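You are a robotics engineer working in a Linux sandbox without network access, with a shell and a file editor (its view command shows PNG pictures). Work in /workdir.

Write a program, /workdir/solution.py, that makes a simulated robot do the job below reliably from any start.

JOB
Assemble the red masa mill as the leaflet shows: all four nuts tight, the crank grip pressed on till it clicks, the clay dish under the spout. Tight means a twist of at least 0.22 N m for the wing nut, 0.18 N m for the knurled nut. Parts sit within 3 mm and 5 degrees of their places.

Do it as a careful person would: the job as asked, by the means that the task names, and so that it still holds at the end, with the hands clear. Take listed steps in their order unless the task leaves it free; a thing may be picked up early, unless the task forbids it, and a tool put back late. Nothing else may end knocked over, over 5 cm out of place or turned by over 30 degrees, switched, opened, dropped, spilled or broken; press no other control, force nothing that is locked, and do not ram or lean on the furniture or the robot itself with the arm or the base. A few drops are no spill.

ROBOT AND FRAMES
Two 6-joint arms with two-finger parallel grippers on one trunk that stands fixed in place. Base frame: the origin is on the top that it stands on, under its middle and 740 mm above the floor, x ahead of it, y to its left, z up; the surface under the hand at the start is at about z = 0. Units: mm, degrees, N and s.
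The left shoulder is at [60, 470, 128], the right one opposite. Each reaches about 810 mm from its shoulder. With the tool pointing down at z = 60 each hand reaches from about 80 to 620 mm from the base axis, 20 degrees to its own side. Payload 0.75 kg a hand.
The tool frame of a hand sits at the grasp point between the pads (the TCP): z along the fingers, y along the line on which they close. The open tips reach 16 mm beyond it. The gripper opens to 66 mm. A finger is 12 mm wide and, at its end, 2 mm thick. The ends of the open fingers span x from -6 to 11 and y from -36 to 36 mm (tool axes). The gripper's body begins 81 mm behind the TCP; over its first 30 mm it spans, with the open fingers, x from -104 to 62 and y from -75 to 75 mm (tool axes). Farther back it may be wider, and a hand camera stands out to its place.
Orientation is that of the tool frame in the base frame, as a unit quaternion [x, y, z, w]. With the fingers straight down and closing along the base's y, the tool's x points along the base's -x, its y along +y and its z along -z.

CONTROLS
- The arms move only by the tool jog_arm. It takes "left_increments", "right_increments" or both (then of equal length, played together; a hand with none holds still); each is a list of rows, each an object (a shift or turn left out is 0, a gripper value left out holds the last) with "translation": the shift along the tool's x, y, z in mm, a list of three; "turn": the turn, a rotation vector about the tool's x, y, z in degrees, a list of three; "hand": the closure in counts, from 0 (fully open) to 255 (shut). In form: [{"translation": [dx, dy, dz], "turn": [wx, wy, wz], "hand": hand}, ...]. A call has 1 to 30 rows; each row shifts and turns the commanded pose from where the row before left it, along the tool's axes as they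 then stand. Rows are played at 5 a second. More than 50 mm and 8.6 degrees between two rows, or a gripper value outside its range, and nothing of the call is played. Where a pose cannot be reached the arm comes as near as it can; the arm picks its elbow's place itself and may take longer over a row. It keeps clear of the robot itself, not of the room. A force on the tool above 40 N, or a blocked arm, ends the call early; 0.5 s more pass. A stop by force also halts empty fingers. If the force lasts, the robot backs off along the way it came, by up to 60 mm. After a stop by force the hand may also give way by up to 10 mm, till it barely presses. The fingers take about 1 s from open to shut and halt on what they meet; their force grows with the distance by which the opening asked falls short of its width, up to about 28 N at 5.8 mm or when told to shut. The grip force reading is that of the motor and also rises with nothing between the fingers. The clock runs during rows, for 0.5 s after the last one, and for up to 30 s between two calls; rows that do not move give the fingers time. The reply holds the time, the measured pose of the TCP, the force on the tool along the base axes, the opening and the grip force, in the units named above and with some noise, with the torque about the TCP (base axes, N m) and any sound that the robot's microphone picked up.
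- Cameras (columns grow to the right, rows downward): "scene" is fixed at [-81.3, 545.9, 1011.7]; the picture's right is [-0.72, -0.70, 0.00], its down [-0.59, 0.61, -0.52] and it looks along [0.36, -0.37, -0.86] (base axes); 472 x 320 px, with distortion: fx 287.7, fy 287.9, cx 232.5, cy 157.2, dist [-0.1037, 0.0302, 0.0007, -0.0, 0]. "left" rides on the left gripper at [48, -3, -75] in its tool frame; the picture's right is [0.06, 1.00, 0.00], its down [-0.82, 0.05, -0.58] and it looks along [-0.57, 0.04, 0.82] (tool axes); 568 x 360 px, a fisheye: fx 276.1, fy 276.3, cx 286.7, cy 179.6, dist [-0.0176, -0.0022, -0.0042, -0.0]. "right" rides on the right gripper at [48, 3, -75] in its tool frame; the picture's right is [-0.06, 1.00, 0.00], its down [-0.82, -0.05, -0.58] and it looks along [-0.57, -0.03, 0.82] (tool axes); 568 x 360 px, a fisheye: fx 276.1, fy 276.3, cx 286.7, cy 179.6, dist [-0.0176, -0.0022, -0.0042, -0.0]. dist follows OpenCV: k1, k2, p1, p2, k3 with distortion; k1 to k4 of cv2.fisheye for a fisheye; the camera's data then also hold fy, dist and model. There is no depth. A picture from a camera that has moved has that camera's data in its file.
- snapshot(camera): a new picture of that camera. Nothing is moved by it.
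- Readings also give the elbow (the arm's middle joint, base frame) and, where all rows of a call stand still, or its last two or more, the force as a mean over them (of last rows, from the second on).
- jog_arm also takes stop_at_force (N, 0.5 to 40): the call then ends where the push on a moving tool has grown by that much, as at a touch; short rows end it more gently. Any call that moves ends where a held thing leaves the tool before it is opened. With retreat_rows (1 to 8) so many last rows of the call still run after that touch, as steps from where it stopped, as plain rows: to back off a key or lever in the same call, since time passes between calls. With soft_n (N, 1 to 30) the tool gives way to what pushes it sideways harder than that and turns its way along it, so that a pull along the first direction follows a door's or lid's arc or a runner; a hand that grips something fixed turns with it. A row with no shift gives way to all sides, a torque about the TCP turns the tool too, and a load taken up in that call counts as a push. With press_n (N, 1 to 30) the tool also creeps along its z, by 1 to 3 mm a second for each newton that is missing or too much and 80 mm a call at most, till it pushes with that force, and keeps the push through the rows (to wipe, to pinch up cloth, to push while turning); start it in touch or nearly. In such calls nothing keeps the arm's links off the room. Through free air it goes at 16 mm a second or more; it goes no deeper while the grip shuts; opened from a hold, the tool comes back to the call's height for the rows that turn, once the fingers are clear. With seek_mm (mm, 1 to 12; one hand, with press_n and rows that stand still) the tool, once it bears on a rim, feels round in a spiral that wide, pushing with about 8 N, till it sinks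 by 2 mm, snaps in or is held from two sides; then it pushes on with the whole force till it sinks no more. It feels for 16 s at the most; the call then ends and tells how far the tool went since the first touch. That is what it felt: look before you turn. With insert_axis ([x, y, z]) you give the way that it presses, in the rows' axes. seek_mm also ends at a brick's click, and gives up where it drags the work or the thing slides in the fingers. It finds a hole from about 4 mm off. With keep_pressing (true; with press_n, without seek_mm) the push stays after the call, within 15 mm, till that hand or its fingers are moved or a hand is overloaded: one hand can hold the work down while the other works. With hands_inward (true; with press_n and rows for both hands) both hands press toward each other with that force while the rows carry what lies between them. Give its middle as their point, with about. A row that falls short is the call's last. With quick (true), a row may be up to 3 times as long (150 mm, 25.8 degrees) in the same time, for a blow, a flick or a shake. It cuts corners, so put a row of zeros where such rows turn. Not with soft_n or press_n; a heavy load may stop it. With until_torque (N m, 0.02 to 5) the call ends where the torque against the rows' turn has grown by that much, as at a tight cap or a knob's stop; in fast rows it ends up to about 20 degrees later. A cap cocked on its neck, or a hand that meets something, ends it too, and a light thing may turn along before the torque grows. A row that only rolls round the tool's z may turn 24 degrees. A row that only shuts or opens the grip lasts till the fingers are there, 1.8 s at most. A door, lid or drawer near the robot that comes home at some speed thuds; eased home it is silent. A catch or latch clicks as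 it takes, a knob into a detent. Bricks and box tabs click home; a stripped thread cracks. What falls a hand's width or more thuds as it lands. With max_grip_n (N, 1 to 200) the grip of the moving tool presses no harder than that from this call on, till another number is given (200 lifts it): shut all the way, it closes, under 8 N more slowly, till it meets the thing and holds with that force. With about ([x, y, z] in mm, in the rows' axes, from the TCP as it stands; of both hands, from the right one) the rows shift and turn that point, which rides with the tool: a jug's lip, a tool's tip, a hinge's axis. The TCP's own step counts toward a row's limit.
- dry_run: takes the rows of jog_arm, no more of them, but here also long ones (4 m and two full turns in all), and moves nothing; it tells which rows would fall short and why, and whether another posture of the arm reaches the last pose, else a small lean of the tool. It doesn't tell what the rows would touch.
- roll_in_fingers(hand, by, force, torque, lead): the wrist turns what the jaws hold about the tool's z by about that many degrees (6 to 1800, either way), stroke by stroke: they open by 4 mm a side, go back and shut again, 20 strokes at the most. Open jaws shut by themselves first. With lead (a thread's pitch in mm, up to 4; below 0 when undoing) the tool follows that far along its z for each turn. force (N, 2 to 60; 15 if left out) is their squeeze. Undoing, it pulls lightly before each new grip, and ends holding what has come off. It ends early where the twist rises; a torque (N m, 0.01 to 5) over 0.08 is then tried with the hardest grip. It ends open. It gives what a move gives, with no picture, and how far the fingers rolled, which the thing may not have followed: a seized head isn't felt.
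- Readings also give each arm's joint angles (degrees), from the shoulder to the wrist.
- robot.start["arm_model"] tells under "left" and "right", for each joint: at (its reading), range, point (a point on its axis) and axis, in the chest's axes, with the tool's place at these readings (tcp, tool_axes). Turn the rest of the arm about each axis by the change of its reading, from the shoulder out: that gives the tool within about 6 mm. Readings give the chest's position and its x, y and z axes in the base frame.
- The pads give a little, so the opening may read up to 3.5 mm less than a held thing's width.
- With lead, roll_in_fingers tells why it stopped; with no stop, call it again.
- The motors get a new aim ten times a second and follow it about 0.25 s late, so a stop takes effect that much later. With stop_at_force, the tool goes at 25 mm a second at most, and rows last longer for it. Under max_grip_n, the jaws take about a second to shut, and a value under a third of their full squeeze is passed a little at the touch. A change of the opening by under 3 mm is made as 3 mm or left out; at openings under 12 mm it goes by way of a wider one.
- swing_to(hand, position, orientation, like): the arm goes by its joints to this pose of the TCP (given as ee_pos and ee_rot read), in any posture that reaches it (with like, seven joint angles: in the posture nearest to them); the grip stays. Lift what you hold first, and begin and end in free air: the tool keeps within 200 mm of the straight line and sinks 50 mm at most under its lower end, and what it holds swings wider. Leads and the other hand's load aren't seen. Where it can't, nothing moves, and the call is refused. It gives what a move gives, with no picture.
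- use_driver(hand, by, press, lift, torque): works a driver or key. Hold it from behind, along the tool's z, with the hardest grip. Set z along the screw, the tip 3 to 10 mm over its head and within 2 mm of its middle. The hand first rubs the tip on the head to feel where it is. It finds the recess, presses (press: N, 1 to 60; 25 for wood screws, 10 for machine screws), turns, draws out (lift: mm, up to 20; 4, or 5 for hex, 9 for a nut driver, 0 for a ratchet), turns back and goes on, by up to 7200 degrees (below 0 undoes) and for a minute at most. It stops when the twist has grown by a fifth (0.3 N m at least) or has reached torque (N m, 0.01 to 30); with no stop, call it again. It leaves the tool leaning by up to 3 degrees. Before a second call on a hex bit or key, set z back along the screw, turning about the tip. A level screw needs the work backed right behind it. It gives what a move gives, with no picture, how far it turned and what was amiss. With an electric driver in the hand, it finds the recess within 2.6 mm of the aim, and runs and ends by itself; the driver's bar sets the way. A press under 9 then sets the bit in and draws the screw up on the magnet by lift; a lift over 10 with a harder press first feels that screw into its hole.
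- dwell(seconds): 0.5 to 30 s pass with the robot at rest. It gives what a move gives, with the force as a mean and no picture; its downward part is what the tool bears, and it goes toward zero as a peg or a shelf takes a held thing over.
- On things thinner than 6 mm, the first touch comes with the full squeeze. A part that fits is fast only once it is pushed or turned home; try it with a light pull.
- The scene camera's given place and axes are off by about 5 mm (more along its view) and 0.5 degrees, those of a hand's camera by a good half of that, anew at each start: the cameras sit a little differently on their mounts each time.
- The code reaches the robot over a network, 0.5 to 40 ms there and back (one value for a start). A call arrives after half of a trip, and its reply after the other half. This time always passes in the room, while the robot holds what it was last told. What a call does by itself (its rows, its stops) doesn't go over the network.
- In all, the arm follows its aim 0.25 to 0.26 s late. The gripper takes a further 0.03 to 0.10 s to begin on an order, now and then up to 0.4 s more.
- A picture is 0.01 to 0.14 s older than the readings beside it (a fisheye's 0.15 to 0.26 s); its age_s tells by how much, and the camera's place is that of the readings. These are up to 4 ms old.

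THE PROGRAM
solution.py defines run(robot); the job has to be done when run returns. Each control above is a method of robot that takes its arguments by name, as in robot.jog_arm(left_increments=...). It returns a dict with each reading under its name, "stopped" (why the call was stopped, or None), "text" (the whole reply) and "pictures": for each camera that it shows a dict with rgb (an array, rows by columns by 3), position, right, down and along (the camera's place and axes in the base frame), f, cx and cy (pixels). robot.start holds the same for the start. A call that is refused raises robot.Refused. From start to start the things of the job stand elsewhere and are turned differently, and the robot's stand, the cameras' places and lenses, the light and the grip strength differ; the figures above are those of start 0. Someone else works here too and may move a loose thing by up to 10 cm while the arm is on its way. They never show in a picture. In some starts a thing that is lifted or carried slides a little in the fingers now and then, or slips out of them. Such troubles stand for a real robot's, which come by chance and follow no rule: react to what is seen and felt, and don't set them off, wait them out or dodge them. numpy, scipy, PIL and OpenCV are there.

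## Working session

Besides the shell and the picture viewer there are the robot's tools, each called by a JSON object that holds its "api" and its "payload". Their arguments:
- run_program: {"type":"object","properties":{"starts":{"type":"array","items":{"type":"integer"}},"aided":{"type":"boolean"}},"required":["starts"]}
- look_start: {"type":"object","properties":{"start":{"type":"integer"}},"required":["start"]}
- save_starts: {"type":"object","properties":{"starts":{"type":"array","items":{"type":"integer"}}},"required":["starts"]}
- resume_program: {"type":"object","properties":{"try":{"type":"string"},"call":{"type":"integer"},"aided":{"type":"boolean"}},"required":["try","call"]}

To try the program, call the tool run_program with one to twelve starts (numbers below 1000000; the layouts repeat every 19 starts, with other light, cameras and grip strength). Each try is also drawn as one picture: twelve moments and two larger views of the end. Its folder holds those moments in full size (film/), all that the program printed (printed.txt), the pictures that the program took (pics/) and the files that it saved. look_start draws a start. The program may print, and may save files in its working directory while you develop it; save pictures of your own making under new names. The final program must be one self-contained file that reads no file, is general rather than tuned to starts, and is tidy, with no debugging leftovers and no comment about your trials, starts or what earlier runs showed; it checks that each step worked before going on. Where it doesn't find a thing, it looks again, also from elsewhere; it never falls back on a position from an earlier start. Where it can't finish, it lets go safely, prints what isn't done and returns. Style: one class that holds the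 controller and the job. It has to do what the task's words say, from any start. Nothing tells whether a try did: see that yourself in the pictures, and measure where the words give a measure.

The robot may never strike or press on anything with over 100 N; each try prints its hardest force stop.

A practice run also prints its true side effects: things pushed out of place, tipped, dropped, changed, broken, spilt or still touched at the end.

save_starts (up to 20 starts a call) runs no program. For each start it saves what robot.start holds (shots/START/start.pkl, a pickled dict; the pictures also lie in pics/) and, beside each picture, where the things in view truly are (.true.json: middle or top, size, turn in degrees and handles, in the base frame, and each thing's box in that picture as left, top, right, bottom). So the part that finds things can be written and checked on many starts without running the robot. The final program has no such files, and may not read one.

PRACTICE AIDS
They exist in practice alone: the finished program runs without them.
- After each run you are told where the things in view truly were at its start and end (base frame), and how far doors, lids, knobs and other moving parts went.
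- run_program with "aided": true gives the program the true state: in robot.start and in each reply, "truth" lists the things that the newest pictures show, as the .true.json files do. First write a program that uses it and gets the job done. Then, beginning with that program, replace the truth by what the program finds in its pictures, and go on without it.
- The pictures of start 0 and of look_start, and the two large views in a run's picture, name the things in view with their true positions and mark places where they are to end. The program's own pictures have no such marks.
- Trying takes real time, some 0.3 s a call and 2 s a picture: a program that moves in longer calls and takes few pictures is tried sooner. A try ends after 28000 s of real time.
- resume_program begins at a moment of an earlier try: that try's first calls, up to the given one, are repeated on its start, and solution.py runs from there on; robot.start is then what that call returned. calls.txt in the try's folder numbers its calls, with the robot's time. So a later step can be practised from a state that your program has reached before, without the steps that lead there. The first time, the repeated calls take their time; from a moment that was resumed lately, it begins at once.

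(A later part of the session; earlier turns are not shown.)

```bash
cd /workdir; cat solution.py; wc -l src/*.py; cat src/g_job.py | sed -n 1,420p
```

```text
exec(open('/workdir/tools/exp.py').read(),globals())
class Exp(Dev):
    limit=560
    def look(s,arms,things):
        r=super().look(arms,things); d=things[-1]
        if d.name=='dish' and not d.holder: s.say(' dish',d in r,(d.place-s.seat_of(d))[:2,3].round(1),s.true(d)[0][0::2])
        return r
    def let_go(s,arm,th,*a):
        if th.name=='dish' and th.holder: s.say('  held',(th.where()-s.seat_of(th))[:3,3].round(1),'tilt %.1f'%tilt_of(th.where()))
        super().let_go(arm,th,*a)
    def check_hold(s,arm,th):
        super().check_hold(arm,th)
        if th.name=='dish': s.say('  check',(th.where()-s.seat_of(th))[:3,3].round(1),'tilt %.1f'%tilt_of(th.where()),s.true(th))
    def clear(s):
        d=s.named['dish']; gs=[dataclasses.replace(d,name='ghost',seated=True,place=shifted(s.seat_of(d),(x,y,0))) for x,y in ((0,0),(-62,0),(-30,-50))]
        s.things[2:2]=gs; w=s.named['wiper']
        try:
            way=s.restaging(s.left,w,w.poses[0],[],Way(np.inf))
            if not way.arm:
                way=s.choose(s.left,w,s.lying(w),[upright(130,250,0,t) for t in range(0,360,30)],False,np.inf)
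        finally: del s.things[2:5]
        s.take(way); s.set_down(s.left,w,way.goal); s.say('wiper at',w.place[:2,3])
    def again(s):
        d=s.named['dish']; d.seated=False; s.say('AGAIN')
    def relative(self,dish):
        self.say('RELATIVE')
        if dish.seated: return self.inspect(dish)
        arm = self.fetch(dish)
        self.bring(arm, dish)
        for shift in (dish.way.approach * (0.8, 0.8, 0), 0):
            self.settle(arm, shifted(self.seat_of(dish, 5), shift) @ inverse(dish.place), dish.place[:3, 3], 1.5)
        self.belief.loosen((arm, 'bias'), spread(2, 2, 1, 0.2, 0.2, 0.2))
        self.check_hold(arm, dish)
        self.hold_over(arm, dish, 0.5)
        for shifts_left in range(5, -1, -1):
            self.let_go(arm, dish, self.seat_of(dish), spread(3, 3, 0.3, 0.2, 0.2, 0))
            self.look([self.other(arm), arm], [self.mill, dish])
            error = (dish.place - self.seat_of(dish))[:3, 3] * (1, 1, 0)
            if np.linalg.norm(error) < 1.2 or not shifts_left:
                break
            target = shifted(arm.tool(), -error)
            self.set_fingers(arm, 0)
            self.slide(arm, raised(target, 5), 3)
            self.settle(arm, target, PINCH[:3, 3], 0.5)
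        dish.seated = True
        self.set_fingers(arm, 18)
        self.leave(arm)
        self.inspect(dish)
    def steps(s):
        d=s.named['dish']; two=[('closed',lambda:s.place_dish(d)),('relative',lambda:s.relative(d))][::1 if start_no()%2 else -1]
        return [('ready',s.get_ready),('clear',s.clear),two[0],('again',s.again),two[1]]
@quiet
def run(robot,box):
    s=box['s']=Exp(robot); s.run()
   126 src/a_math.py
   111 src/b_shape.py
   232 src/c_view.py
   187 src/d_arm.py
   232 src/e_parts.py
    85 src/f_plan.py
  1275 src/g_job.py
  2248 total


# ----------------------------------------------------------------------------------------------
# The controller and the job.
# ----------------------------------------------------------------------------------------------

ROOMY = 16.0      # mm kept clear around a hand that travels
TALLEST = 200.0   # nothing on the table is higher; the hands stay above it till they have seen the table
FAR = 40.0        # gaps wider than this count alike
CROWDED = 25.0    # a neighbour that is nearer than this may be in the fingers' way
FAINT = 0.23      # the share of its edges that has to show of a part that is known to be there
WALLS = 720, 672  # x of the wall ahead and y of the one to the left
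LEAFLET = 535, 110     # the leaflet leans in the corner beyond this
TABLE = (40, -420), (700, 660)     # the part of the table that the hands can reach
ON_TABLE = spread(3, 3, 1.5, 0.4, 0.4, 4)   # the doubt about a part that was just found,
IN_HAND = spread(1.5, 1.5, 1.5, 2, 2, 3)    # about one that was just taken,
SEATED = spread(0.5, 0.5, 0.7, 0.3, 0.3, 2)   # and about one that was just fitted


class Trouble(Exception):
    """A step did not go as it should."""


@dataclasses.dataclass
class Way:
    """How an arm takes a thing from its start to its seat or, if not final, to a better spot on the table."""

    cost: float
    arm: Arm = None
    thing: Thing = None
    grip: Grip = None
    start: np.ndarray = None
    goal: np.ndarray = None
    approach: np.ndarray = None     # where it comes from, as a shift from the goal
    drop: float = 0                 # how far over the goal it is let go
    final: bool = True

    def __lt__(self, other):
        return self.cost < other.cost


def span(a, b):
    """Roughly how far a hand's parts move between two poses."""
    return max(np.linalg.norm(a[:3, 3] - b[:3, 3]), 4.5 * np.linalg.norm(rotation_vector(inverse(a) @ b)) / DEG)


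def fixture_gaps(points):
    """How far points are from the robot's pole, the walls and the leaflet."""
    x, y, z = points.T
    leaflet = np.max([0.9 * (LEAFLET[0] - x) + 0.44 * z, LEAFLET[1] - y, z - 275], axis=0)
    return np.min([np.hypot(x + 10, y) - 45, WALLS[0] - x, WALLS[1] - y, leaflet], axis=0)


def resting(place, doubt):
    """A doubt along the base's axes, for a part at this place; on its side it may also have rolled."""
    return seen_from(place, doubt) + spread(0, 0, 0, 0, 0, 12 * on_its_side(place))


def closure(width):
    return int(round(255 * (1 - np.clip(width / OPEN, 0, 1))))


class MillAssembler:
    def __init__(self, robot):
        self.robot, self.reply = robot, robot.start
        self.left, self.right = self.arms = [Arm(side, robot.start) for side in ('left', 'right')]
        self.things = make_things()
        self.named = {thing.name: thing for thing in self.things}
        self.mill = self.named['mill']
        self.belief = Belief([(arm, name) for arm in self.arms for name in ('offsets', 'mount', 'bias')]
                             + [(thing, 'place') for thing in self.things])
        self.floor, self.heard, self.draw = TALLEST, '', np.random.default_rng(0)

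    def other(self, arm):
        return self.right if arm is self.left else self.left

    # Moving ------------------------------------------------------------------------------------

    def order(self, control, **arguments):
        self.reply = getattr(self.robot, control)(**arguments)
        self.heard += str(self.reply.get('heard', ''))
        for arm in self.arms:
            arm.read(self.reply)
        return self.reply

    def take_over(self, arm, aim=None):
        """Sets the arm's command, by default to where the arm stands, so that later rows start from a known pose."""
        aim = arm.idle_aim() if aim is None else aim
        tool = arm.forward(aim)
        self.order('swing_to', hand=arm.side, position=tool[:3, 3].tolist(),
                   orientation=Rotation.from_matrix(tool[:3, :3]).as_quat().tolist(), like=np.insert(aim, 2, 0).tolist())
        arm.aim = aim

    @staticmethod
    def rows(arm, aims):
        """The rows that lead the command through these joint aims."""
        rows, tools = [], [arm.forward(aim) for aim in [arm.aim, *aims]]
        for a, b in zip(tools, tools[1:]):
            count = int(span(a, b) // 38) + 1
            for i in range(count):
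                step = to_twist(inverse(between(a, b, i / count)) @ between(a, b, (i + 1) / count))
                rows.append({'translation': step[:3].tolist(), 'turn': (step[3:] / DEG).tolist()})
        return rows

    def play(self, arm, aims, width=None, rest=0, **options):
        rows = self.rows(arm, aims) + [{'translation': [0, 0, 0]} for _ in range(rest)]
        if width is not None:
            rows[0]['hand'] = closure(width)
        arm.aim = aims[-1] if len(aims) else arm.aim
        for first in range(0, len(rows), 30):
            reply = self.order('jog_arm', **{arm.side + '_increments': rows[first:first + 30]}, **options)
            if reply['stopped'] or 'out of reach' in reply['text']:
                self.take_over(arm)
                raise Trouble(f"the {arm.side} arm stopped: {reply['stopped'] or 'out of reach'}")

    def glide(self, arm, way, pace, rest=0, lead=None, led=1):
        """Follows joint waypoints at a pace in mm a row, leading each joint by its friction and sag.

        With a lead the tool is taken to be in touch, so that falling short teaches nothing about the sag.
        Joints whose entry in led is 0 are not led by their friction."""
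        way = np.array([arm.joints, *way])
        tools = [arm.forward(joints) for joints in way]
        lengths = np.array([span(a, b) + 1e-3 for a, b in zip(tools, tools[1:])])
        middles = np.cumsum(lengths) - lengths / 2
        limits = np.r_[np.broadcast_to(pace, len(lengths)), 5, 5]
        paces = np.sqrt((limits ** 2 + 16 * abs(middles[:, None] - np.r_[middles, 0, lengths.sum()])).min(1))
        clock = np.r_[0, np.cumsum(lengths / paces)]
        times = np.linspace(0, clock[-1], int(np.ceil(clock[-1])) + 1)
        samples = np.transpose([np.interp(times, clock, column) for column in way.T])
        extra = np.zeros(6) if lead is None else lead
        sag, play = arm.lags(arm.joints)
        side, aims = np.clip((arm.aim - arm.joints - sag) / play, -1, 1), []
        for before, joints in zip(samples, samples[1:]):
            side, (sag, play) = np.clip(side + (joints - before) / 0.06, -1, 1), arm.lags(joints)
            aims.append(joints + sag + side * play * led + extra)
        self.play(arm, aims, rest=rest)
        if lead is None:
            arm.sag = arm.sag + 0.25 * np.clip(way[-1] - arm.joints, -1, 1) * (abs(side) == 1)

    @staticmethod
    def line(arm, start, end):
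        """Joint waypoints along a straight line; None where some of it is out of reach."""
        count = int(span(start, end) // 8) + 1
        way = [arm.joints_for(between(start, end, (i + 1) / count), 0) for i in range(count)]
        return None if any(joints is None for joints in way) else way

    def slide(self, arm, tool, pace=10, **options):
        way = self.line(arm, arm.tool(), tool)
        if way is None:
            raise Trouble(f'the {arm.side} arm cannot reach along its way')
        self.glide(arm, way, pace, **options)

    def set_fingers(self, arm, width):
        self.play(arm, [], width, rest=1)

    # Keeping clear -----------------------------------------------------------------------------

    def obstacles(self, arm, without=(), more=()):
        clouds = [carry(thing.where(), thing.fine) for thing in self.things
                  if thing.place is not None and thing.holder is not arm and thing not in without]
        clouds += [] if self.other(arm) in without else [self.other(arm).cloud(self.other(arm).joints)]
        return cKDTree(np.vstack([*clouds, *more]), balanced_tree=False, compact_nodes=False)

    @staticmethod
    def room(obstacles, points, limit=FAR):
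        return np.minimum(obstacles.query(points, distance_upper_bound=limit)[0], fixture_gaps(points)).clip(max=limit)

    def hand_gap(self, arm, obstacles, joints, width, step=4, limit=FAR):
        """The room around the hand and arm. Fingertips need less of it than the rest."""
        cloud = hand_cloud(round(width), step)
        points = carry(arm.tool(joints), cloud)
        gaps = np.minimum(self.room(obstacles, points, limit), points[:, 2] - self.floor)
        gaps += np.clip(cloud[:, 2] / 2, 0, 6) * (gaps > 1.8)
        return min(gaps.min(), self.room(obstacles, arm.links(joints)[:24], limit + 35).min() - 35)

    def load_gap(self, arm, obstacles, joints):
        if arm.load is None:
            return FAR
        points = carry(arm.tool(joints) @ arm.load.place, arm.load.coarse)
        return min(self.room(obstacles, points).min(), points[:, 2].min())

    def gaps(self, arm, obstacles, joints, width):
        return np.array([self.hand_gap(arm, obstacles, joints, width, limit=ROOMY + 3), self.load_gap(arm, obstacles, joints)])

    def leg(self, arm, obstacles, joints, width, way):
        """Waypoints along a straight line, each with its room, until there is enough room or the line is blocked."""
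        start, widest, steps = arm.tool(joints), self.gaps(arm, obstacles, joints, width), []
        for distance in range(6, 260, 6):
            joints = arm.joints_for(shifted(start, way * distance), 0)
            if joints is None:
                break
            gaps = self.gaps(arm, obstacles, joints, width)
            if (gaps < np.where(widest > 4, 2.2, np.minimum(widest - 2, 0))).any():
                break
            steps.append((joints, gaps.min()))
            widest[0] = max(widest[0], gaps[0] - 1)
            if gaps.min() >= ROOMY:
                break
        return steps

    def way_out(self, arm, obstacles, joints, width):
        """Waypoints from a tight place to where there is room to travel; None if there is no such way."""
        first, start = self.gaps(arm, obstacles, joints, width), arm.tool(joints)
        if first.min() >= ROOMY:
            return []
        back, home = -start[:3, 2], unit((arm.shoulder - start[:3, 3]) * (1, 1, 0))
        corners = [[]] if first.min() > 6 else []
        for way in [UP] if first[1] < 6 else [UP, back] if arm.load else [back, UP]:
            steps = self.leg(arm, obstacles, joints, width, way)
            if steps and steps[-1][1] >= ROOMY:
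                return [step[0] for step in steps]
            corners = [steps[:end] for end in range(len(steps), 0, -3) if steps[end - 1][1] > 6][:3] + corners
        ways = UP + home, home, *(UP / 2 + direction(heading(home) + turn) for turn in (70, -70, 140, -140))
        for steps, way in itertools.product(corners or [[]], ways):
            steps = steps + self.leg(arm, obstacles, steps[-1][0] if steps else joints, width, unit(way))
            if steps and steps[-1][1] >= ROOMY:
                return [step[0] for step in steps]
        return None

    def crossing(self, arm, obstacles, start, end, width):
        """Waypoints and their room on the straight way between two postures; None if it is not clear."""
        count = int(max(span(arm.forward(start), arm.forward(end)), 6 * abs(end - start).max()) // 15) + 1
        way, gaps = np.linspace(start, end, count + 1)[1:], []
        for joints in way:
            gaps.append(min(self.hand_gap(arm, obstacles, joints, width, 8), self.load_gap(arm, obstacles, joints)))
            if gaps[-1] < ROOMY - 3 or joints[4] < 8:
                return None
        return list(zip(way, gaps))

    def route(self, arm, obstacles, start, end, width):
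        """A clear way between two roomy postures: straight, else the shortest over raised, drawn-in or shaken ones."""
        stops = [start, end]
        crossing = functools.lru_cache(None)(lambda i, j: self.crossing(arm, obstacles, stops[i], stops[j], width))
        if crossing(0, 1):
            return crossing(0, 1)
        for shake, share, up, inward in itertools.product((0, 15), (0, 0.5, 1), (10, 40, 80, 140, 210), (0, 70, 150)):
            joints = start + share * (end - start) + self.draw.normal(0, shake, 6) * (1, 0, 0, 1, 1, 1)
            wrist = arm.links(joints)[0] - arm.shoulder
            moved = wrist + UP * up - inward * unit(wrist * (1, 1, 0))
            joints = arm.joints_for(shifted(arm.tool(joints), moved * min(1, 580 / np.linalg.norm(moved)) - wrist))
            if joints is not None and self.crossing(arm, obstacles, joints, joints, width):
                stops.append(joints)
        lengths = (abs(np.array(stops)[:, None] - stops) * (3, 3, 2, 1, 1, 1)).max(2) + 10
        while (after := dijkstra(lengths, indices=1, return_predecessors=True)[1])[0] >= 0:
            legs = [(0, after[0])]
            while crossing(*legs[-1]):
                if legs[-1][1] == 1:
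                    return [point for leg in legs for point in crossing(*leg)]
                legs.append((legs[-1][1], after[legs[-1][1]]))
            lengths[legs[-1]] = lengths[legs[-1][::-1]] = np.inf
        return None

    def leave(self, arm):
        """Takes a hand out of a tight place; where no way out is clear, it first backs off a little."""
        for _ in range(5):
            out = self.way_out(arm, self.obstacles(arm), arm.joints, arm.width)
            if out is not None:
                return self.glide(arm, out, 12) if out else None
            self.slide(arm, shifted(arm.tool(), 9 * unit(UP - arm.tool()[:3, 2] * (arm.load is None))), 6)
        raise Trouble(f'the {arm.side} hand finds no way out')

    def travel(self, arm, tool, width=None, rest=1):
        """Takes the tool to a pose anywhere, clear of everything that is known."""
        if width is not None and abs(width - arm.width) > 3:
            self.leave(arm)
            self.set_fingers(arm, width)
        obstacles, goal = self.obstacles(arm), arm.joints_for(tool, 0)
        if goal is None or self.hand_gap(arm, obstacles, goal, arm.width) < 1.5:
            raise Trouble(f'the {arm.side} arm cannot reach its goal')
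        out, back = (self.way_out(arm, obstacles, joints, arm.width) for joints in (arm.joints, goal))
        middle = None
        if out is not None and back is not None:
            middle = self.route(arm, obstacles, ([arm.joints] + out)[-1], ([goal] + back)[-1], arm.width)
        if middle is None:
            raise Trouble(f'the {arm.side} arm finds no clear way')
        way = out + [joints for joints, _ in middle] + ([goal] + back)[-2::-1]
        self.glide(arm, way, [12] * len(out) + [np.clip(gap, 12, 34) for _, gap in middle] + [12] * len(back), rest)
        arm.bias = np.eye(4)
        self.belief.reset((arm, 'bias'), spread(0.6, 0.6, 0.6, 0.15, 0.15, 0.15))

    # Seeing ------------------------------------------------------------------------------------

    def snapshot(self, arm):
        """A picture with the arm, joints and opening that it was taken with."""
        picture = self.robot.snapshot(camera=arm.side)['pictures'][arm.side]
        arm.joints = arm.matched(arm.joints, 0.5, camera_pose(picture) @ inverse(arm.given_mount), 0.02)
        return picture, arm, arm.joints, arm.width

    @staticmethod
    def view(snapshot):
        picture, arm, joints, width = snapshot
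        view = View(picture, arm, joints)
        for polygon in finger_covers(width):
            view.cover(carry(inverse(arm.mount), polygon))
        return view

    @staticmethod
    def arm_terms(arm, joints, frame, sign):
        """How the arm's errors move its tool, as a twist in this frame."""
        return [((arm, 'offsets'), sign * adjoint(inverse(frame)) @ arm.twists(joints + arm.offsets)),
                ((arm, 'bias'), sign * adjoint(inverse(frame) @ arm.tool(joints)))]

    def dependence(self, view, thing):
        """How all the unknowns move a thing as this view shows it."""
        arm, place = view.arm, thing.where()
        terms = [((thing, 'place'), np.eye(6)), ((arm, 'mount'), -adjoint(inverse(place) @ view.eye()))]
        terms += self.arm_terms(arm, view.joints, place, -1)
        if thing.holder:
            terms += self.arm_terms(thing.holder, thing.holder.joints, place, 1)
        return self.belief.dependence(terms)

    def hiders(self, view, thing):
        """The shapes, in the camera's frame, that may stand before a thing."""
        eye, into, other = view.eye()[:3, 3], inverse(view.eye()), self.other(view.arm)
        way = thing.where()[:3, 3] - eye
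        hiders = [(hand_shape(round(other.width)), into @ other.tool())]
        for near in self.things:
            if near is not thing and near.place is not None:
                off = near.where()[:3, 3] - eye
                if np.linalg.norm(off - way * np.clip(off @ way / (way @ way), 0, 1)) < near.size + thing.size:
                    hiders.append((near.shape, into @ near.where()))
        return hiders

    def locate(self, view, thing, least=0.35):
        """Looks for a thing where it is believed to be, and improves all beliefs if it is seen there."""
        expected, dependence = inverse(view.eye()) @ thing.where(), self.dependence(view, thing)
        fit = view.fit(thing.shape, expected, self.belief.doubt(dependence), self.hiders(view, thing))
        if fit is None or fit.support < least or self.belief.surprise(dependence, *fit.evidence(expected)) > 5:
            return None
        self.belief.update(dependence, *fit.evidence(expected))
        return fit

    def look(self, arms, things):
        """Takes a picture with each hand and returns the things that were seen."""
        views = [self.view(self.snapshot(arm)) for arm in arms]
        return {thing for thing in things for view in views if self.locate(view, thing)}

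    def believe(self, thing, place, doubt, holder=None):
        if thing.holder:
            thing.holder.load = None
        thing.place, thing.holder = place, holder
        if holder:
            holder.load = thing
        self.belief.reset((thing, 'place'), doubt)

    @staticmethod
    def viewpoint(arm, target, distance, azimuth, lean, roll=0):
        """The tool pose whose camera has the target at this distance, ahead of the fingertips."""
        sight = unit((-0.3, 0, 0.95))
        axes = tool_axes(azimuth, lean) @ rotation(sight * roll * DEG)
        return pose(target - axes @ (arm.mount[:3, 3] + sight * distance), axes)

    def bearing(self, arm, point):
        return heading(point - arm.shoulder)

    def park(self, arm):
        home = pose(arm.shoulder * (1, 1, 0) + 260 * direction(-15 * np.sign(arm.shoulder[1])) + UP * 290,
                    tool_axes(-15 * np.sign(arm.shoulder[1]), 20))
        if span(arm.tool(), home) > 30:
            self.travel(arm, home, rest=0)

    # Searching ---------------------------------------------------------------------------------

    @staticmethod
    def nearest(views, point, count):
        """The views that show a point from closest by."""
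        showing = [view for view in views if view.shows(carry(inverse(view.eye()), [point]))[0]]
        return sorted(showing, key=lambda view: np.linalg.norm(view.eye()[:3, 3] - point))[:count]

    def support(self, views, thing):
        """How well the nearest views bear out that a thing is about where it is believed to be."""
        doubt = resting(thing.place, spread(1.5, 1.5, 0.3, 0.1, 0.1, 6 if on_its_side(thing.place) else 2))
        fits = [view.fit(thing.shape, inverse(view.eye()) @ thing.place, doubt, self.hiders(view, thing), 2)
                for view in self.nearest(views, thing.place[:3, 3] + UP * 15, 3)]
        return np.mean([fit.support for fit in fits if fit] or [0])

    def put(self, thing, place):
        """Takes a thing to stand here, with whatever still rides on it, and returns them all."""
        self.believe(thing, place, ON_TABLE if place is None else resting(place, ON_TABLE))
        riders = [rider for rider in self.things if rider.stand and rider.stand[0] == thing.name]
        for rider in riders:
            self.believe(rider, None if place is None else place @ rider.stand[1], ON_TABLE)
        return [thing] + riders

    def search(self, snapshots, things, low, high):
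        """Seeks things on a patch of the table, the most telling first, and returns those not found."""
        views = [self.view(snapshot) for snapshot in snapshots]
        for thing in things:
            self.put(thing, None)
        known = [carry(thing.place, thing.fine) for thing in self.things if thing.place is not None and not thing.holder]
        for view, points in itertools.product(views, known):
            view.blot(carry(inverse(view.eye()), points))
        plan = Plan(views, low, high)
        plan.free[(plan.places > np.add(LEAFLET, 12)).all(2)] = 0
        for points in known:
            plan.strike(points[points[:, 2] < 45])
        for thing in sorted(things, key=lambda thing: TELLING.index(thing.name)):
            rated = [(score + np.mean([self.support(views, each) for each in self.put(thing, place)])
                      - 0.1 * sum(np.linalg.norm(place[:3, 3] - miss) < 12 for miss in thing.misses), place)
                     for rest in (thing.poses if thing.way else thing.poses[:1]) for score, place in plan.candidates(thing, rest, 4)]
            rating, place = max(rated, key=lambda entry: entry[0])
            for each in self.put(thing, place if rating > 1.05 else None):
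                if each.place is not None:
                    for view in self.nearest(views, place[:3, 3] + UP * 15, 3):
                        self.locate(view, each)
                    plan.strike(carry(each.place, each.fine))
        return [thing for thing in things if thing.place is None]

    # Calibrating -------------------------------------------------------------------------------

    def learn_mount(self, snapshot):
        """The fingers show in their own camera's picture and tell how it sits on the hand."""
        picture, arm, joints, width = snapshot
        dependence, expected = self.belief.dependence([((arm, 'mount'), -adjoint(arm.mount))]), inverse(arm.mount)
        fit = View(picture, arm, joints).fit(finger_edges(width), expected, self.belief.doubt(dependence))
        if fit and fit.support > 0.6:
            self.belief.update(dependence, *fit.evidence(expected))

    def doubt_arms(self, share):
        for arm in self.arms:
```

```bash
cd /workdir; sed -n 420,860p src/g_job.py
```

```text
        for arm in self.arms:
            self.belief.reset((arm, 'offsets'), np.diag(share * np.array([1.3, 0.5, 0.5, 3, 3, 3])) ** 2)
            self.belief.reset((arm, 'mount'), share ** 2 * spread(2.5, 2.5, 4, 0.3, 0.3, 0.3))

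    def learn_from_mill(self, snapshot):
        arm = snapshot[1]
        self.belief.reset((arm, 'bias'), spread(0.3, 0.3, 0.3, 0.08, 0.08, 0.08))
        fit = self.locate(self.view(snapshot), self.mill, 0.45)
        arm.bias = np.eye(4)
        return fit

    def photograph(self, arm, target, distance, turn=0, leans=(-10, 5, 20, 35), roll=0):
        """A snapshot of the target from the nearest viewpoint like this that has room; None if none has."""
        obstacles = self.obstacles(arm)
        for farther, lean in itertools.product((0, 30, 60, 100, 140), leans):
            tool = self.viewpoint(arm, target, distance + farther, self.bearing(arm, target) + turn, lean, roll)
            joints = arm.joints_for(tool, 6)
            if joints is not None and self.hand_gap(arm, obstacles, joints, OPEN, 8) > ROOMY + 4:
                self.travel(arm, tool, OPEN, rest=2)
                return self.snapshot(arm)
        return None

    def survey(self):
        """Pictures of the whole table, from above."""
        targets = {self.right: [(220, -60), (370, -90), (540, -160), (350, -290), (190, -270)],
                   self.left: [(440, 520), (260, 470), (440, 300), (250, 260), (230, 70), (380, 110)]}
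        snapshots = []
        for arm in (self.right, self.left):
            self.park(self.other(arm))
            snapshots += [self.photograph(arm, np.array([*target, 0.0]), 310) for target in targets[arm]]
        return [snapshot for snapshot in snapshots if snapshot]

    def find_mill(self, snapshots):
        """The mill is the largest red patch."""
        patches = []
        for snapshot in snapshots:
            red, green, blue = np.moveaxis(cv2.blur(np.asarray(snapshot[0]['rgb'], np.float32), (3, 3)) + 8, 2, 0)
            mask = (red > 1.4 * green) & (red > 1.3 * blue) & (green < 1.3 * blue)
            _, _, stats, middles = cv2.connectedComponentsWithStats(mask.astype(np.uint8))
            patches += [(area, middle, snapshot) for area, middle in zip(stats[1:, 4], middles[1:])]
        for _, middle, snapshot in sorted(patches, key=lambda patch: -patch[0])[:4]:
            view, fits = self.view(snapshot), []
            spot = view.spot(middle, 65)
            for yaw in (0, 12, -12):
                self.believe(self.mill, upright(*spot[:2], 0, yaw), spread(15, 15, 0.01, 0.01, 0.01, 4))
                doubt = self.belief.doubt(self.dependence(view, self.mill))
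                fit = view.fit(self.mill.shape, inverse(view.eye()) @ self.mill.place, doubt, keep=10)
                fits += [fit] if fit else []
            best = max(fits, key=lambda fit: fit.support, default=None)
            if best and best.support > 0.45:
                place = view.eye() @ best.place
                self.believe(self.mill, upright(*place[:2, 3], 0, yaw_of(place)), spread(20, 20, 0.01, 0.01, 0.01, 4))
                self.belief.update(self.dependence(view, self.mill), *best.evidence(inverse(view.eye()) @ self.mill.place))
                return
        raise Trouble('the mill is not in sight')

    def calibrate(self, snapshots):
        """Finds each arm's joint and camera errors from pictures of the mill, which is bolted down."""
        looks = {self.left: [(260, 35, 25, 40), (260, -20, 30, -45), (250, 10, 0, 85), (250, 10, 5, -80), (280, 15, 42, 0),
                             (230, 20, 0, 0)],
                 self.right: [(340, 0, 35, 0), (320, -25, 40, 35), (320, 20, 40, -40), (330, 0, 35, 80), (330, 0, 35, -80),
                              (400, -5, 45, 0)]}
        for arm in self.arms:
            self.park(self.other(arm))
            for distance, turn, lean, roll in looks[arm]:
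                snapshot = self.photograph(arm, carry(self.mill.place, (0, 0, 80)), distance, turn, (lean, lean + 8), roll)
                if snapshot:
                    snapshots.append(snapshot)
                    self.learn_from_mill(snapshot)
        for share in (0.5, 0.3):
            self.doubt_arms(share)
            self.belief.reset((self.mill, 'place'), spread(3, 3, 0.01, 0.01, 0.01, 0.5))
            for arm in self.arms:
                for snapshot in [snapshot for snapshot in snapshots if snapshot[1] is arm][:3]:
                    self.learn_mount(snapshot)
            seen = [snapshot[1] for snapshot in snapshots if self.learn_from_mill(snapshot)]
        if min(seen.count(arm) for arm in self.arms) < 4:
            raise Trouble('the mill does not show clearly enough')
        self.doubt_arms(0)
        self.belief.reset((self.mill, 'place'), np.zeros((6, 6)))

    def get_ready(self):
        for arm in self.arms:
            self.take_over(arm)
        self.doubt_arms(1)
        snapshots = self.survey()
        for arm in self.arms:
            self.learn_mount(next(snapshot for snapshot in snapshots if snapshot[1] is arm))
        self.find_mill(snapshots)
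        self.calibrate(snapshots)
        self.search(snapshots, [thing for thing in self.things[1:] if not thing.stand], *TABLE)
        self.floor = 0

    # Choosing grips ----------------------------------------------------------------------------

    def strain(self, arm, obstacles, tool, width):
        """What speaks against a tool pose: little room and awkward joints. Infinite where it cannot be."""
        joints = arm.joints_for(tool, 4)
        gap = 0 if joints is None else self.hand_gap(arm, obstacles, joints, width, 3, 12)
        if gap < 2.5:
            return np.inf
        return 250 / gap ** 2 - 1.7 + (joints[3] / 70) ** 2 + (joints[5] / 130) ** 4 + (37 / joints[2]) ** 4 + (22 / joints[4]) ** 4

    def approach(self, obstacles, thing, place, final):
        """The shift that frees a thing from a place: up, over all that is beside it and through it, or out from under the spout."""
        if final and thing.name == 'dish':
            return self.mill.place[:3, :3] @ (-62, 0, ROOMY + 3)
        points = np.vstack([carry(place, thing.fine), place[:3, 3]])
        beside = cKDTree(points[:, :2]).query(obstacles.data[:, :2], distance_upper_bound=12)[0] < 12
        return UP * (max(obstacles.data[beside & (obstacles.data[:, 2] < 260), 2].max(initial=0) - place[2, 3], 0) + ROOMY)

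    def landing(self, arm, obstacles, tool, width, approach, drop):
        """The strain of setting a thing down, and how far above its goal it has to be let go."""
        if arm.joints_for(shifted(tool, approach)) is None:
            return np.inf, 0
        worst, best = 0, (np.inf, 0)
        for distance in np.r_[np.arange(0, drop + 1, 4), np.arange(drop + 6, np.linalg.norm(approach), 8)][::-1]:
            worst = max(worst, self.strain(arm, obstacles, shifted(tool, distance * unit(approach)), width + 7))
            if worst == np.inf:
                break
            best = min(best, (worst + distance / 4, distance)) if distance <= drop else best
        return best

    def choose(self, arm, thing, start, goals, final, limit):
        """The best way, if any costs less than a limit, for an arm to take a thing from its start to one of the goals."""
        obstacles, best, landings = self.obstacles(arm, [thing, self.other(arm)]), Way(limit), {}
        approach, lift = self.approach(obstacles, thing, goals[0], final), self.approach(obstacles, thing, start, False) + 12 * UP
        takes = [(grip.cost + self.strain(arm, obstacles, start @ grip.tool, grip.width + 12), grip)
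                 for grip in thing.grips if grip.cost < limit]
        for cost, grip in sorted(takes, key=lambda take: take[0]):
            if cost >= best.cost:
                break
            if arm.joints_for(shifted(start @ grip.tool, lift), 4) is None:
                continue
            way = best
            for goal in goals:
                key = np.round(goal @ grip.tool + 1e-4, 2).tobytes()
                if key not in landings:
                    landings[key] = self.landing(arm, obstacles, goal @ grip.tool, grip.width, approach, thing.drop * final)
                way = min(way, Way(cost + landings[key][0], arm, thing, grip, start, goal, approach, landings[key][1], final))
            if way is not best and self.way_out(arm, obstacles, arm.joints_for(start @ grip.tool), grip.width + 12) is not None:
                best = way
        return best

    def seat_of(self, thing, height=0):
        """Where a part belongs, or a place straight over that."""
        return self.named[thing.onto].place @ thing.seat @ upright(0, 0, height, thing.turn)

    @staticmethod
    def lying(thing):
        """Where a thing lies, taken as resting squarely on its support; a round one as not turned about its axis."""
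        rest = min(thing.poses, key=lambda rest: abs(tilt_of(rest) - tilt_of(thing.place)))
        yaw = heading(thing.place[:3, 2]) + 90 if on_its_side(rest) else yaw_of(thing.place) * bool(thing.period)
        return upright(*thing.place[:2, 3], thing.stand[1][2, 3] if thing.stand else thing.rest, yaw) @ rest

    def squared(self, thing):
        """The same at the height at which it was seen, which makes up for the arm's own error."""
        return pose(thing.place[:3, 3], self.lying(thing)[:3, :3])

    @staticmethod
    def ease(arm, grips, spot):
        """The cost of the first grip from above that an arm can reach on a thing at a spot."""
        return next((grip.cost for grip in grips
                     if spot[2] @ grip.tool[:, 2] < -0.4 and arm.joints_for(spot @ grip.tool, 5) is not None), np.inf)

    def restaging(self, arm, thing, rest, goals, best):
        """A better way, if there is one, by which an arm first puts a thing in a resting pose on a free spot.

        From there the left hand has to get it to one of the goals, or from its side to its feet. With no goals it stays."""
        obstacles, start, spots = self.obstacles(arm, [thing, self.other(arm)]), self.lying(thing), []
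        takes = [grip for grip in thing.grips if self.strain(arm, obstacles, start @ grip.tool, grip.width + 12) < 30]
        centred = shifted(rest, -carry(rest, thing.coarse).mean(0) * (1, 1, 0))
        period, step = (360, 40) if on_its_side(rest) else (thing.period, 20)
        for x, y, yaw in itertools.product(range(200, 330, step), range(-160, 340, step), range(0, period or 1, 30) if takes else ()):
            spot = upright(x, y, 0, yaw) @ centred
            room = self.room(obstacles, carry(spot, thing.coarse), 50).min()
            if room > (12 if goals else CROWDED):
                cost = self.ease(arm, takes if thing.period else thing.grips, spot) + self.ease(self.left, thing.grips, spot)
                spots.append((cost - room / 10 + np.hypot(x - 250, y) / 100, spot))
        for _, spot in sorted(spots, key=lambda spot: spot[0])[:60:3]:
            way = self.choose(arm, thing, start, [spun(spot, turn) for turn in ((0,) if thing.period else ROUND)], False, best.cost - 4)
            if way.arm and goals:
                final = thing.name == 'spindle' or not on_its_side(rest)
                ends = goals if final else [upright(*spot[:2, 3], 0, turn) for turn in ROUND]
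                onward = self.choose(self.left, thing, spot, ends, final, best.cost - way.cost - 3)
                way = dataclasses.replace(way, cost=way.cost + onward.cost + 3) if onward.arm else onward
            if way.arm:
                best = way
                if best.cost < 12 + thing.drop / 4 + min(grip.cost for grip in takes) + 10 * on_its_side(rest):
                    break
        return best

    def clearing(self, thing):
        """The best way to take a loose neighbour away from a part that the fingers cannot get at."""
        surface = cKDTree(carry(thing.place, thing.fine))
        gaps = {near: surface.query(carry(near.place, near.fine))[0].min() for near in self.things[2:]
                if near is not thing and near.place is not None and not near.seated and not near.stand}
        for near, arm in itertools.product(sorted(gaps, key=gaps.get), self.arms):
            if gaps[near] < CROWDED and (way := self.restaging(arm, near, near.poses[0], [], Way(np.inf))).arm:
                return way
        raise Trouble(f'no hand can bring the {thing.name} to its place')

    def plan(self, thing):
        """The best way to bring a part to its seat: by either hand, or by way of a better spot on the table."""
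        thing.turn = 0
        goals, best = [spun(self.seat_of(thing, thing.perch), turn) for turn in thing.turns], Way(np.inf)
        if thing.name == 'crank':
            goals = [min(goals, key=lambda goal: abs(yaw_of(inverse(self.mill.place @ CRANK_PLACE) @ goal)))]
        for arm, handicap in zip(self.arms, (0, 3)):
            if best.cost > 8 + best.drop / 4 and (tilt_of(thing.place) < 30 or thing.name == 'spindle'):
                way = self.choose(arm, thing, self.lying(thing), goals, True, np.inf)
                best = min(best, dataclasses.replace(way, cost=way.cost + handicap))
        for arm in self.arms:
            if best.final and best.cost > 12 + best.drop / 4 and thing.name != 'spindle':
                best = self.restaging(arm, thing, thing.poses[0], goals, best)
        for arm in self.arms:
            if best.arm is None and tilt_of(thing.place) > 30:
                best = self.restaging(arm, thing, min(thing.poses, key=lambda rest: abs(rest[2, 2])), goals, best)
        if best.arm is None:
            return self.clearing(thing)
        thing.turn = yaw_of(inverse(self.seat_of(thing)) @ best.goal) * best.final
        return best

    # Taking ------------------------------------------------------------------------------------

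    def steer(self, arm, point, target, within, tries=6):
        """Corrects with few joints until this point of the tool is close to a target, or is held up far from it."""
        for _ in range(tries):
            at = carry(arm.tool(), point)
            miss = np.linalg.norm((target - at) * (1, 1, 0.5))
            if miss < within:
                break
            turns = np.linalg.pinv(arm.levers(arm.joints, at).T * (1, 1, 0.3, 0, 1, 0)) @ (target - at)
            self.glide(arm, [arm.joints + turns * (1, 1, 0.3, 0, 1, 0)], 3, rest=1)
            if miss > 3 and np.linalg.norm(carry(arm.tool(), point) - at) < 0.3:
                return self.take_over(arm)

    def settle(self, arm, tool, point, within=0.5, tries=6):
        """Moves to a pose, with most care for this point of the tool."""
        if span(arm.tool(), tool) > 3:
            self.slide(arm, tool, 6, rest=1)
        self.steer(arm, point, carry(tool, point), within, tries)

    def orient(self, view, thing, fit, turns, beyond=0):
        """Turns the belief about a thing to where its edges beyond a radius match the picture best."""
        scores, hiders, doubt = {}, self.hiders(view, thing), spread(0.2, 0.2, 0.2, 0.05, 0.05, 0.05)
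        for turn in turns:
            place = spun(fit.place, turn)
            points, tangents = view.visible(thing.shape, place, hiders)
            far = np.hypot(*points.T[:2]) >= beyond
            if far.sum() >= 12:
                scores[turn] = view.refine(points[far], tangents[far], place, place, doubt, (3, 2.5)).support
        best = max(scores, key=lambda turn: sum(score * np.exp(-(turn - at) ** 2 / 2) for at, score in scores.items()), default=0)
        thing.place = spun(thing.place, yaw_of(inverse(thing.where()) @ view.eye() @ spun(fit.place, best)))

    def sight(self, arm, thing):
        """A close look at a thing on the table; True if it is about where it was believed to be."""
        view = self.view(self.snapshot(arm))
        self.put(thing, self.squared(thing))
        fit = self.locate(view, thing)
        if fit and thing.name in ('grinding plate', 'worm') and not on_its_side(thing.place):
            self.orient(view, thing, fit, range(-45, 45, 3))
            self.put(thing, thing.place)
            self.locate(view, thing)
        return bool(fit)

    def hover(self, arm, tool, width):
        """A pose on the way in to a tool pose, from which the camera sees what the fingers will meet."""
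        obstacles = self.obstacles(arm)
        out = self.way_out(arm, obstacles, arm.joints_for(tool, 0), width)
        if not out:
            raise Trouble(f'the {arm.side} hand finds no way in')
        last = arm.tool(out[-1])
        farther = shifted(tool, 42 * unit(last[:3, 3] - tool[:3, 3]))
        joints = arm.joints_for(farther)
        return farther if len(out) < 7 and joints is not None and self.hand_gap(arm, obstacles, joints, width) > ROOMY else last

    def close_in(self, arm, tool, width):
        """From the hover over a thing: goes in and shuts the fingers on it; on a flat one, with the tips on the table."""
        self.settle(arm, shifted(tool, 14 * unit(arm.tool()[:3, 3] - tool[:3, 3])), PINCH[:3, 3], 1.5)
        self.settle(arm, tool, PINCH[:3, 3], 0.9, 14)
        if carry(tool, FINGER)[:, 2].min() < 3.5:
            self.slide(arm, raised(tool, -4.5), 3, rest=1, lead=np.zeros(6))
        self.set_fingers(arm, 0)
        if not -5 < arm.width - width < 4 or arm.width < 0.5:
            raise Trouble(f'the {arm.side} fingers closed to {arm.width} mm, not to {width} mm')

    def allow_for_slip(self, views, thing):
        """If a held part shows poorly, tries out how it may have slid down and swung between the fingers."""
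        tool, hiders = thing.holder.tool(), [self.hiders(view, thing) for view in views]

        def rating(place):
            fits = [view.fit(thing.shape, inverse(view.eye()) @ tool @ place, IN_HAND, others, 2) for view, others in zip(views, hiders)]
            return np.mean([fit.support for fit in fits if fit] or [0])

        if (unmoved := rating(thing.place)) < 0.42:
            places = [PINCH @ pose((0, 0, 0), rotation((0, swing * DEG, 0))) @ pose(-slide * tool[2, :3] * (1, 0, 1))
                      @ inverse(PINCH) @ thing.place for slide in range(-5, 21, 5) for swing in range(-21, 22, 7)]
            place = max(places, key=rating)
            if rating(place) > max(unmoved + 0.12, 0.4):
                self.believe(thing, place, 2 * IN_HAND, thing.holder)

    def grasp(self, thing, way):
        """Takes hold of a thing, lifts it a little and looks how it is held."""
        arm, tool = way.arm, self.squared(thing) @ way.grip.tool
        self.close_in(arm, tool, way.grip.width)
        off = inverse(arm.tool()) @ tool
        self.believe(thing, pose(off[:3, 3] * (1, 0, 1), off[:3, :3]) @ inverse(way.grip.tool), IN_HAND, arm)
        thing.stand, thing.rest = None, 0
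        under_spout = thing.name == 'dish' and np.linalg.norm(self.offset(thing)[:2, 3]) < 50
        self.slide(arm, raised(arm.tool(), 5 if under_spout else 24), 6, rest=2)
        view = self.view(self.snapshot(arm))
        self.allow_for_slip([view], thing)
        if not self.locate(view, thing, FAINT):
            raise Trouble(f'the {thing.name} does not show in the hand')

    def let_go(self, arm, thing, place, doubt):
        self.set_fingers(arm, min(arm.width + 8, OPEN))
        self.believe(thing, place, doubt)

    def set_down(self, arm, thing, spot):
        self.travel(arm, raised(spot, 24) @ inverse(thing.place))
        self.look([arm], [thing])
        self.slide(arm, raised(spot, -1) @ inverse(thing.place), 5, rest=1, lead=np.zeros(6))
        self.let_go(arm, thing, spot, resting(spot, ON_TABLE))
        thing.rest = carry(spot, thing.fine)[:, 2].min()
        self.leave(arm)

    def find(self, arm, thing):
        """Looks again for a thing that is not where it was: first around there, then all over the table."""
        sought = self.named[thing.stand[0]] if thing.stand else thing
        if thing.place is not None:
            spot = thing.where()[:3, 3] * (1, 1, 0)
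            snapshots = [self.photograph(arm, spot, 290, turn) for turn in (-20, 20)]
            if not self.search([snapshot for snapshot in snapshots if snapshot], [sought], spot[:2] - 180, spot[:2] + 180):
                return
        if self.search(self.survey(), [sought], *TABLE):
            raise Trouble(f'the {thing.name} is nowhere to be seen')

    def take(self, way):
        """Goes for a thing, which ends in the hand unless it has been moved."""
        arm, thing, width = way.arm, way.thing, way.grip.width + 12
        thing.way = way
        self.park(self.other(arm))
        self.travel(arm, self.hover(arm, way.start @ way.grip.tool, width), width, rest=2)
        if not self.sight(arm, thing):
            thing.misses += (thing.place[:3, 3],)
            self.find(arm, thing)
        elif span(way.start, self.lying(thing)) < 35:
            self.grasp(thing, way)

    def fetch(self, thing):
        """Gets a part into the hand that will fit it. A grip that came to nothing before is taken less readily."""
        if thing.way and not thing.holder:
            thing.grips = [grip._replace(cost=grip.cost + 2 * (span(grip.tool, thing.way.grip.tool) < 100)) for grip in thing.grips]
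        for _ in range(10):
            for arm in self.arms:
                if arm.load and not arm.load.way.final:
                    self.set_down(arm, arm.load, arm.load.way.goal)
            if thing.holder:
                return thing.holder
            if thing.place is None:
                self.find(self.left, thing)
            self.take(self.plan(thing))
        raise Trouble(f'the {thing.name} does not stay where it is seen')

    # Fitting -----------------------------------------------------------------------------------

    def offset(self, thing):
        """A part's place as seen from its seat."""
        return inverse(self.seat_of(thing)) @ thing.where()

    def watch(self, arm, thing):
        """Sends the free hand to where its camera sees a held part from the side as it goes to its seat."""
        holder, lookouts = thing.holder, []
        places = [self.seat_of(thing, height) for height in (0, *thing.gates)]
        tools = [place @ inverse(thing.place) for place in places]
        postures = [holder.joints_for(tool, 0) for tool in tools]
        obstacles = self.obstacles(arm, more=[holder.cloud(joints) for joints in postures if joints is not None])
        target = np.mean([carry(place, thing.coarse.mean(0)) for place in places], axis=0)
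        if thing.name != 'dish':
            target = (target + carry(self.mill.place, (0, 0, 150))) / 2
        for distance, turn, lean in itertools.product((230, 260, 290, 340, 400), (0, 20, -20, 40, -40), (45, 35, 25)):
            tool = self.viewpoint(arm, target, distance, self.bearing(arm, target) + turn, lean)
            joints = arm.joints_for(tool, 6)
            if joints is not None and self.hand_gap(arm, obstacles, joints, OPEN, 8) > ROOMY + 8:
                eye = carry(inverse(tools[-1]) @ tool, arm.mount[:3, 3])
                hidden = hand_shape(round(holder.width)).hides(carry(thing.place, thing.coarse), eye).mean()
                lookouts.append((4 * hidden + distance / 100 + abs(turn) / 50 - lean / 40, tool))
        if not lookouts:
            raise Trouble(f'the {arm.side} hand has no room to watch from')
        self.travel(arm, min(lookouts, key=lambda lookout: lookout[0])[1], OPEN)

    def check_hold(self, arm, thing):
        """Looks with both hands at the mill and at the held part, which may have shifted in the fingers."""
        views = [self.view(self.snapshot(each)) for each in (arm, self.other(arm))]
        crank = self.named['crank']
        base = crank if crank.seated and thing.onto != 'mill' else self.named[thing.onto]
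        self.belief.loosen((arm, 'bias'), spread(0.3, 0.3, 0.3, 0.05, 0.05, 0.05))
        if base is not self.mill:
            self.belief.loosen((base, 'place'), spread(0.6, 0.6, 0.2, 0.4, 0.4, 1) if base is crank else spread(0.1, 0.1, 0.1, 0.15, 0.15, 1))
        for known, view in itertools.product(dict.fromkeys([self.mill, base]), views):
            self.locate(view, known)
        if base is crank:
            self.align_spindle()
        self.allow_for_slip(views, thing)
        for shift, least in ((0.3, 0.33), (2.5, FAINT)):
            self.belief.loosen((thing, 'place'), shift ** 2 * spread(1, 1, 1, 1.7, 1.7, 1.7))
            near, far = (self.locate(view, thing, least) for view in views)
            if far and thing.name == 'upper plate':
                self.orient(views[1], thing, far, np.arange(-6, 6.1, 0.5), beyond=75)
            if near:
                return
        if not far:
            raise Trouble(f'the {thing.name} does not show in the hand')

    def align_spindle(self):
        """The spindle has play in its bushes; it runs from the lower one through the hub of the crank."""
        spindle = self.named['spindle']
        seat = self.seat_of(spindle)
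        axis = unit(carry(self.named['crank'].place, (0, 0, 7)) - seat[:3, 3])
        spindle.place = pose(seat[:3, 3], rotation(np.cross(seat[:3, 2], axis)) @ seat[:3, :3])

    def carrying(self, thing, height, aside=(0, 0, 0)):
        """The tool pose that holds a part at a height over its seat, shifted aside (mm) and turned (degrees)."""
        return self.seat_of(thing, height) @ upright(*aside[:2], 0, aside[2]) @ inverse(thing.place)

    def hold_over(self, arm, thing, height, within=0.5, aside=(0, 0, 0)):
        self.settle(arm, self.carrying(thing, height, aside), thing.place[:3, 3], within)

    def lower(self, arm, thing, height, pace=4, aside=(0, 0, 0)):
        """Lowers a held part towards a height over its seat, and returns the height that it gets to."""
        self.slide(arm, self.carrying(thing, height, aside), pace, rest=1, lead=np.zeros(6))
        return self.offset(thing)[2, 3]

    def rub(self, arm, thing, height, radius, aside, trim):
        """Like lower, for a part that is held up: it first goes round in a circle under a light push, twisting to and fro.

        The trim gathers by how much the soft arm has to be led for the part to stay in touch and around the spot."""
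        held = self.offset(thing)[2, 3]
        circle = [radius * direction(36 * i) + 1.8 * (-1) ** i * UP for i in range(11)] + [0]
```

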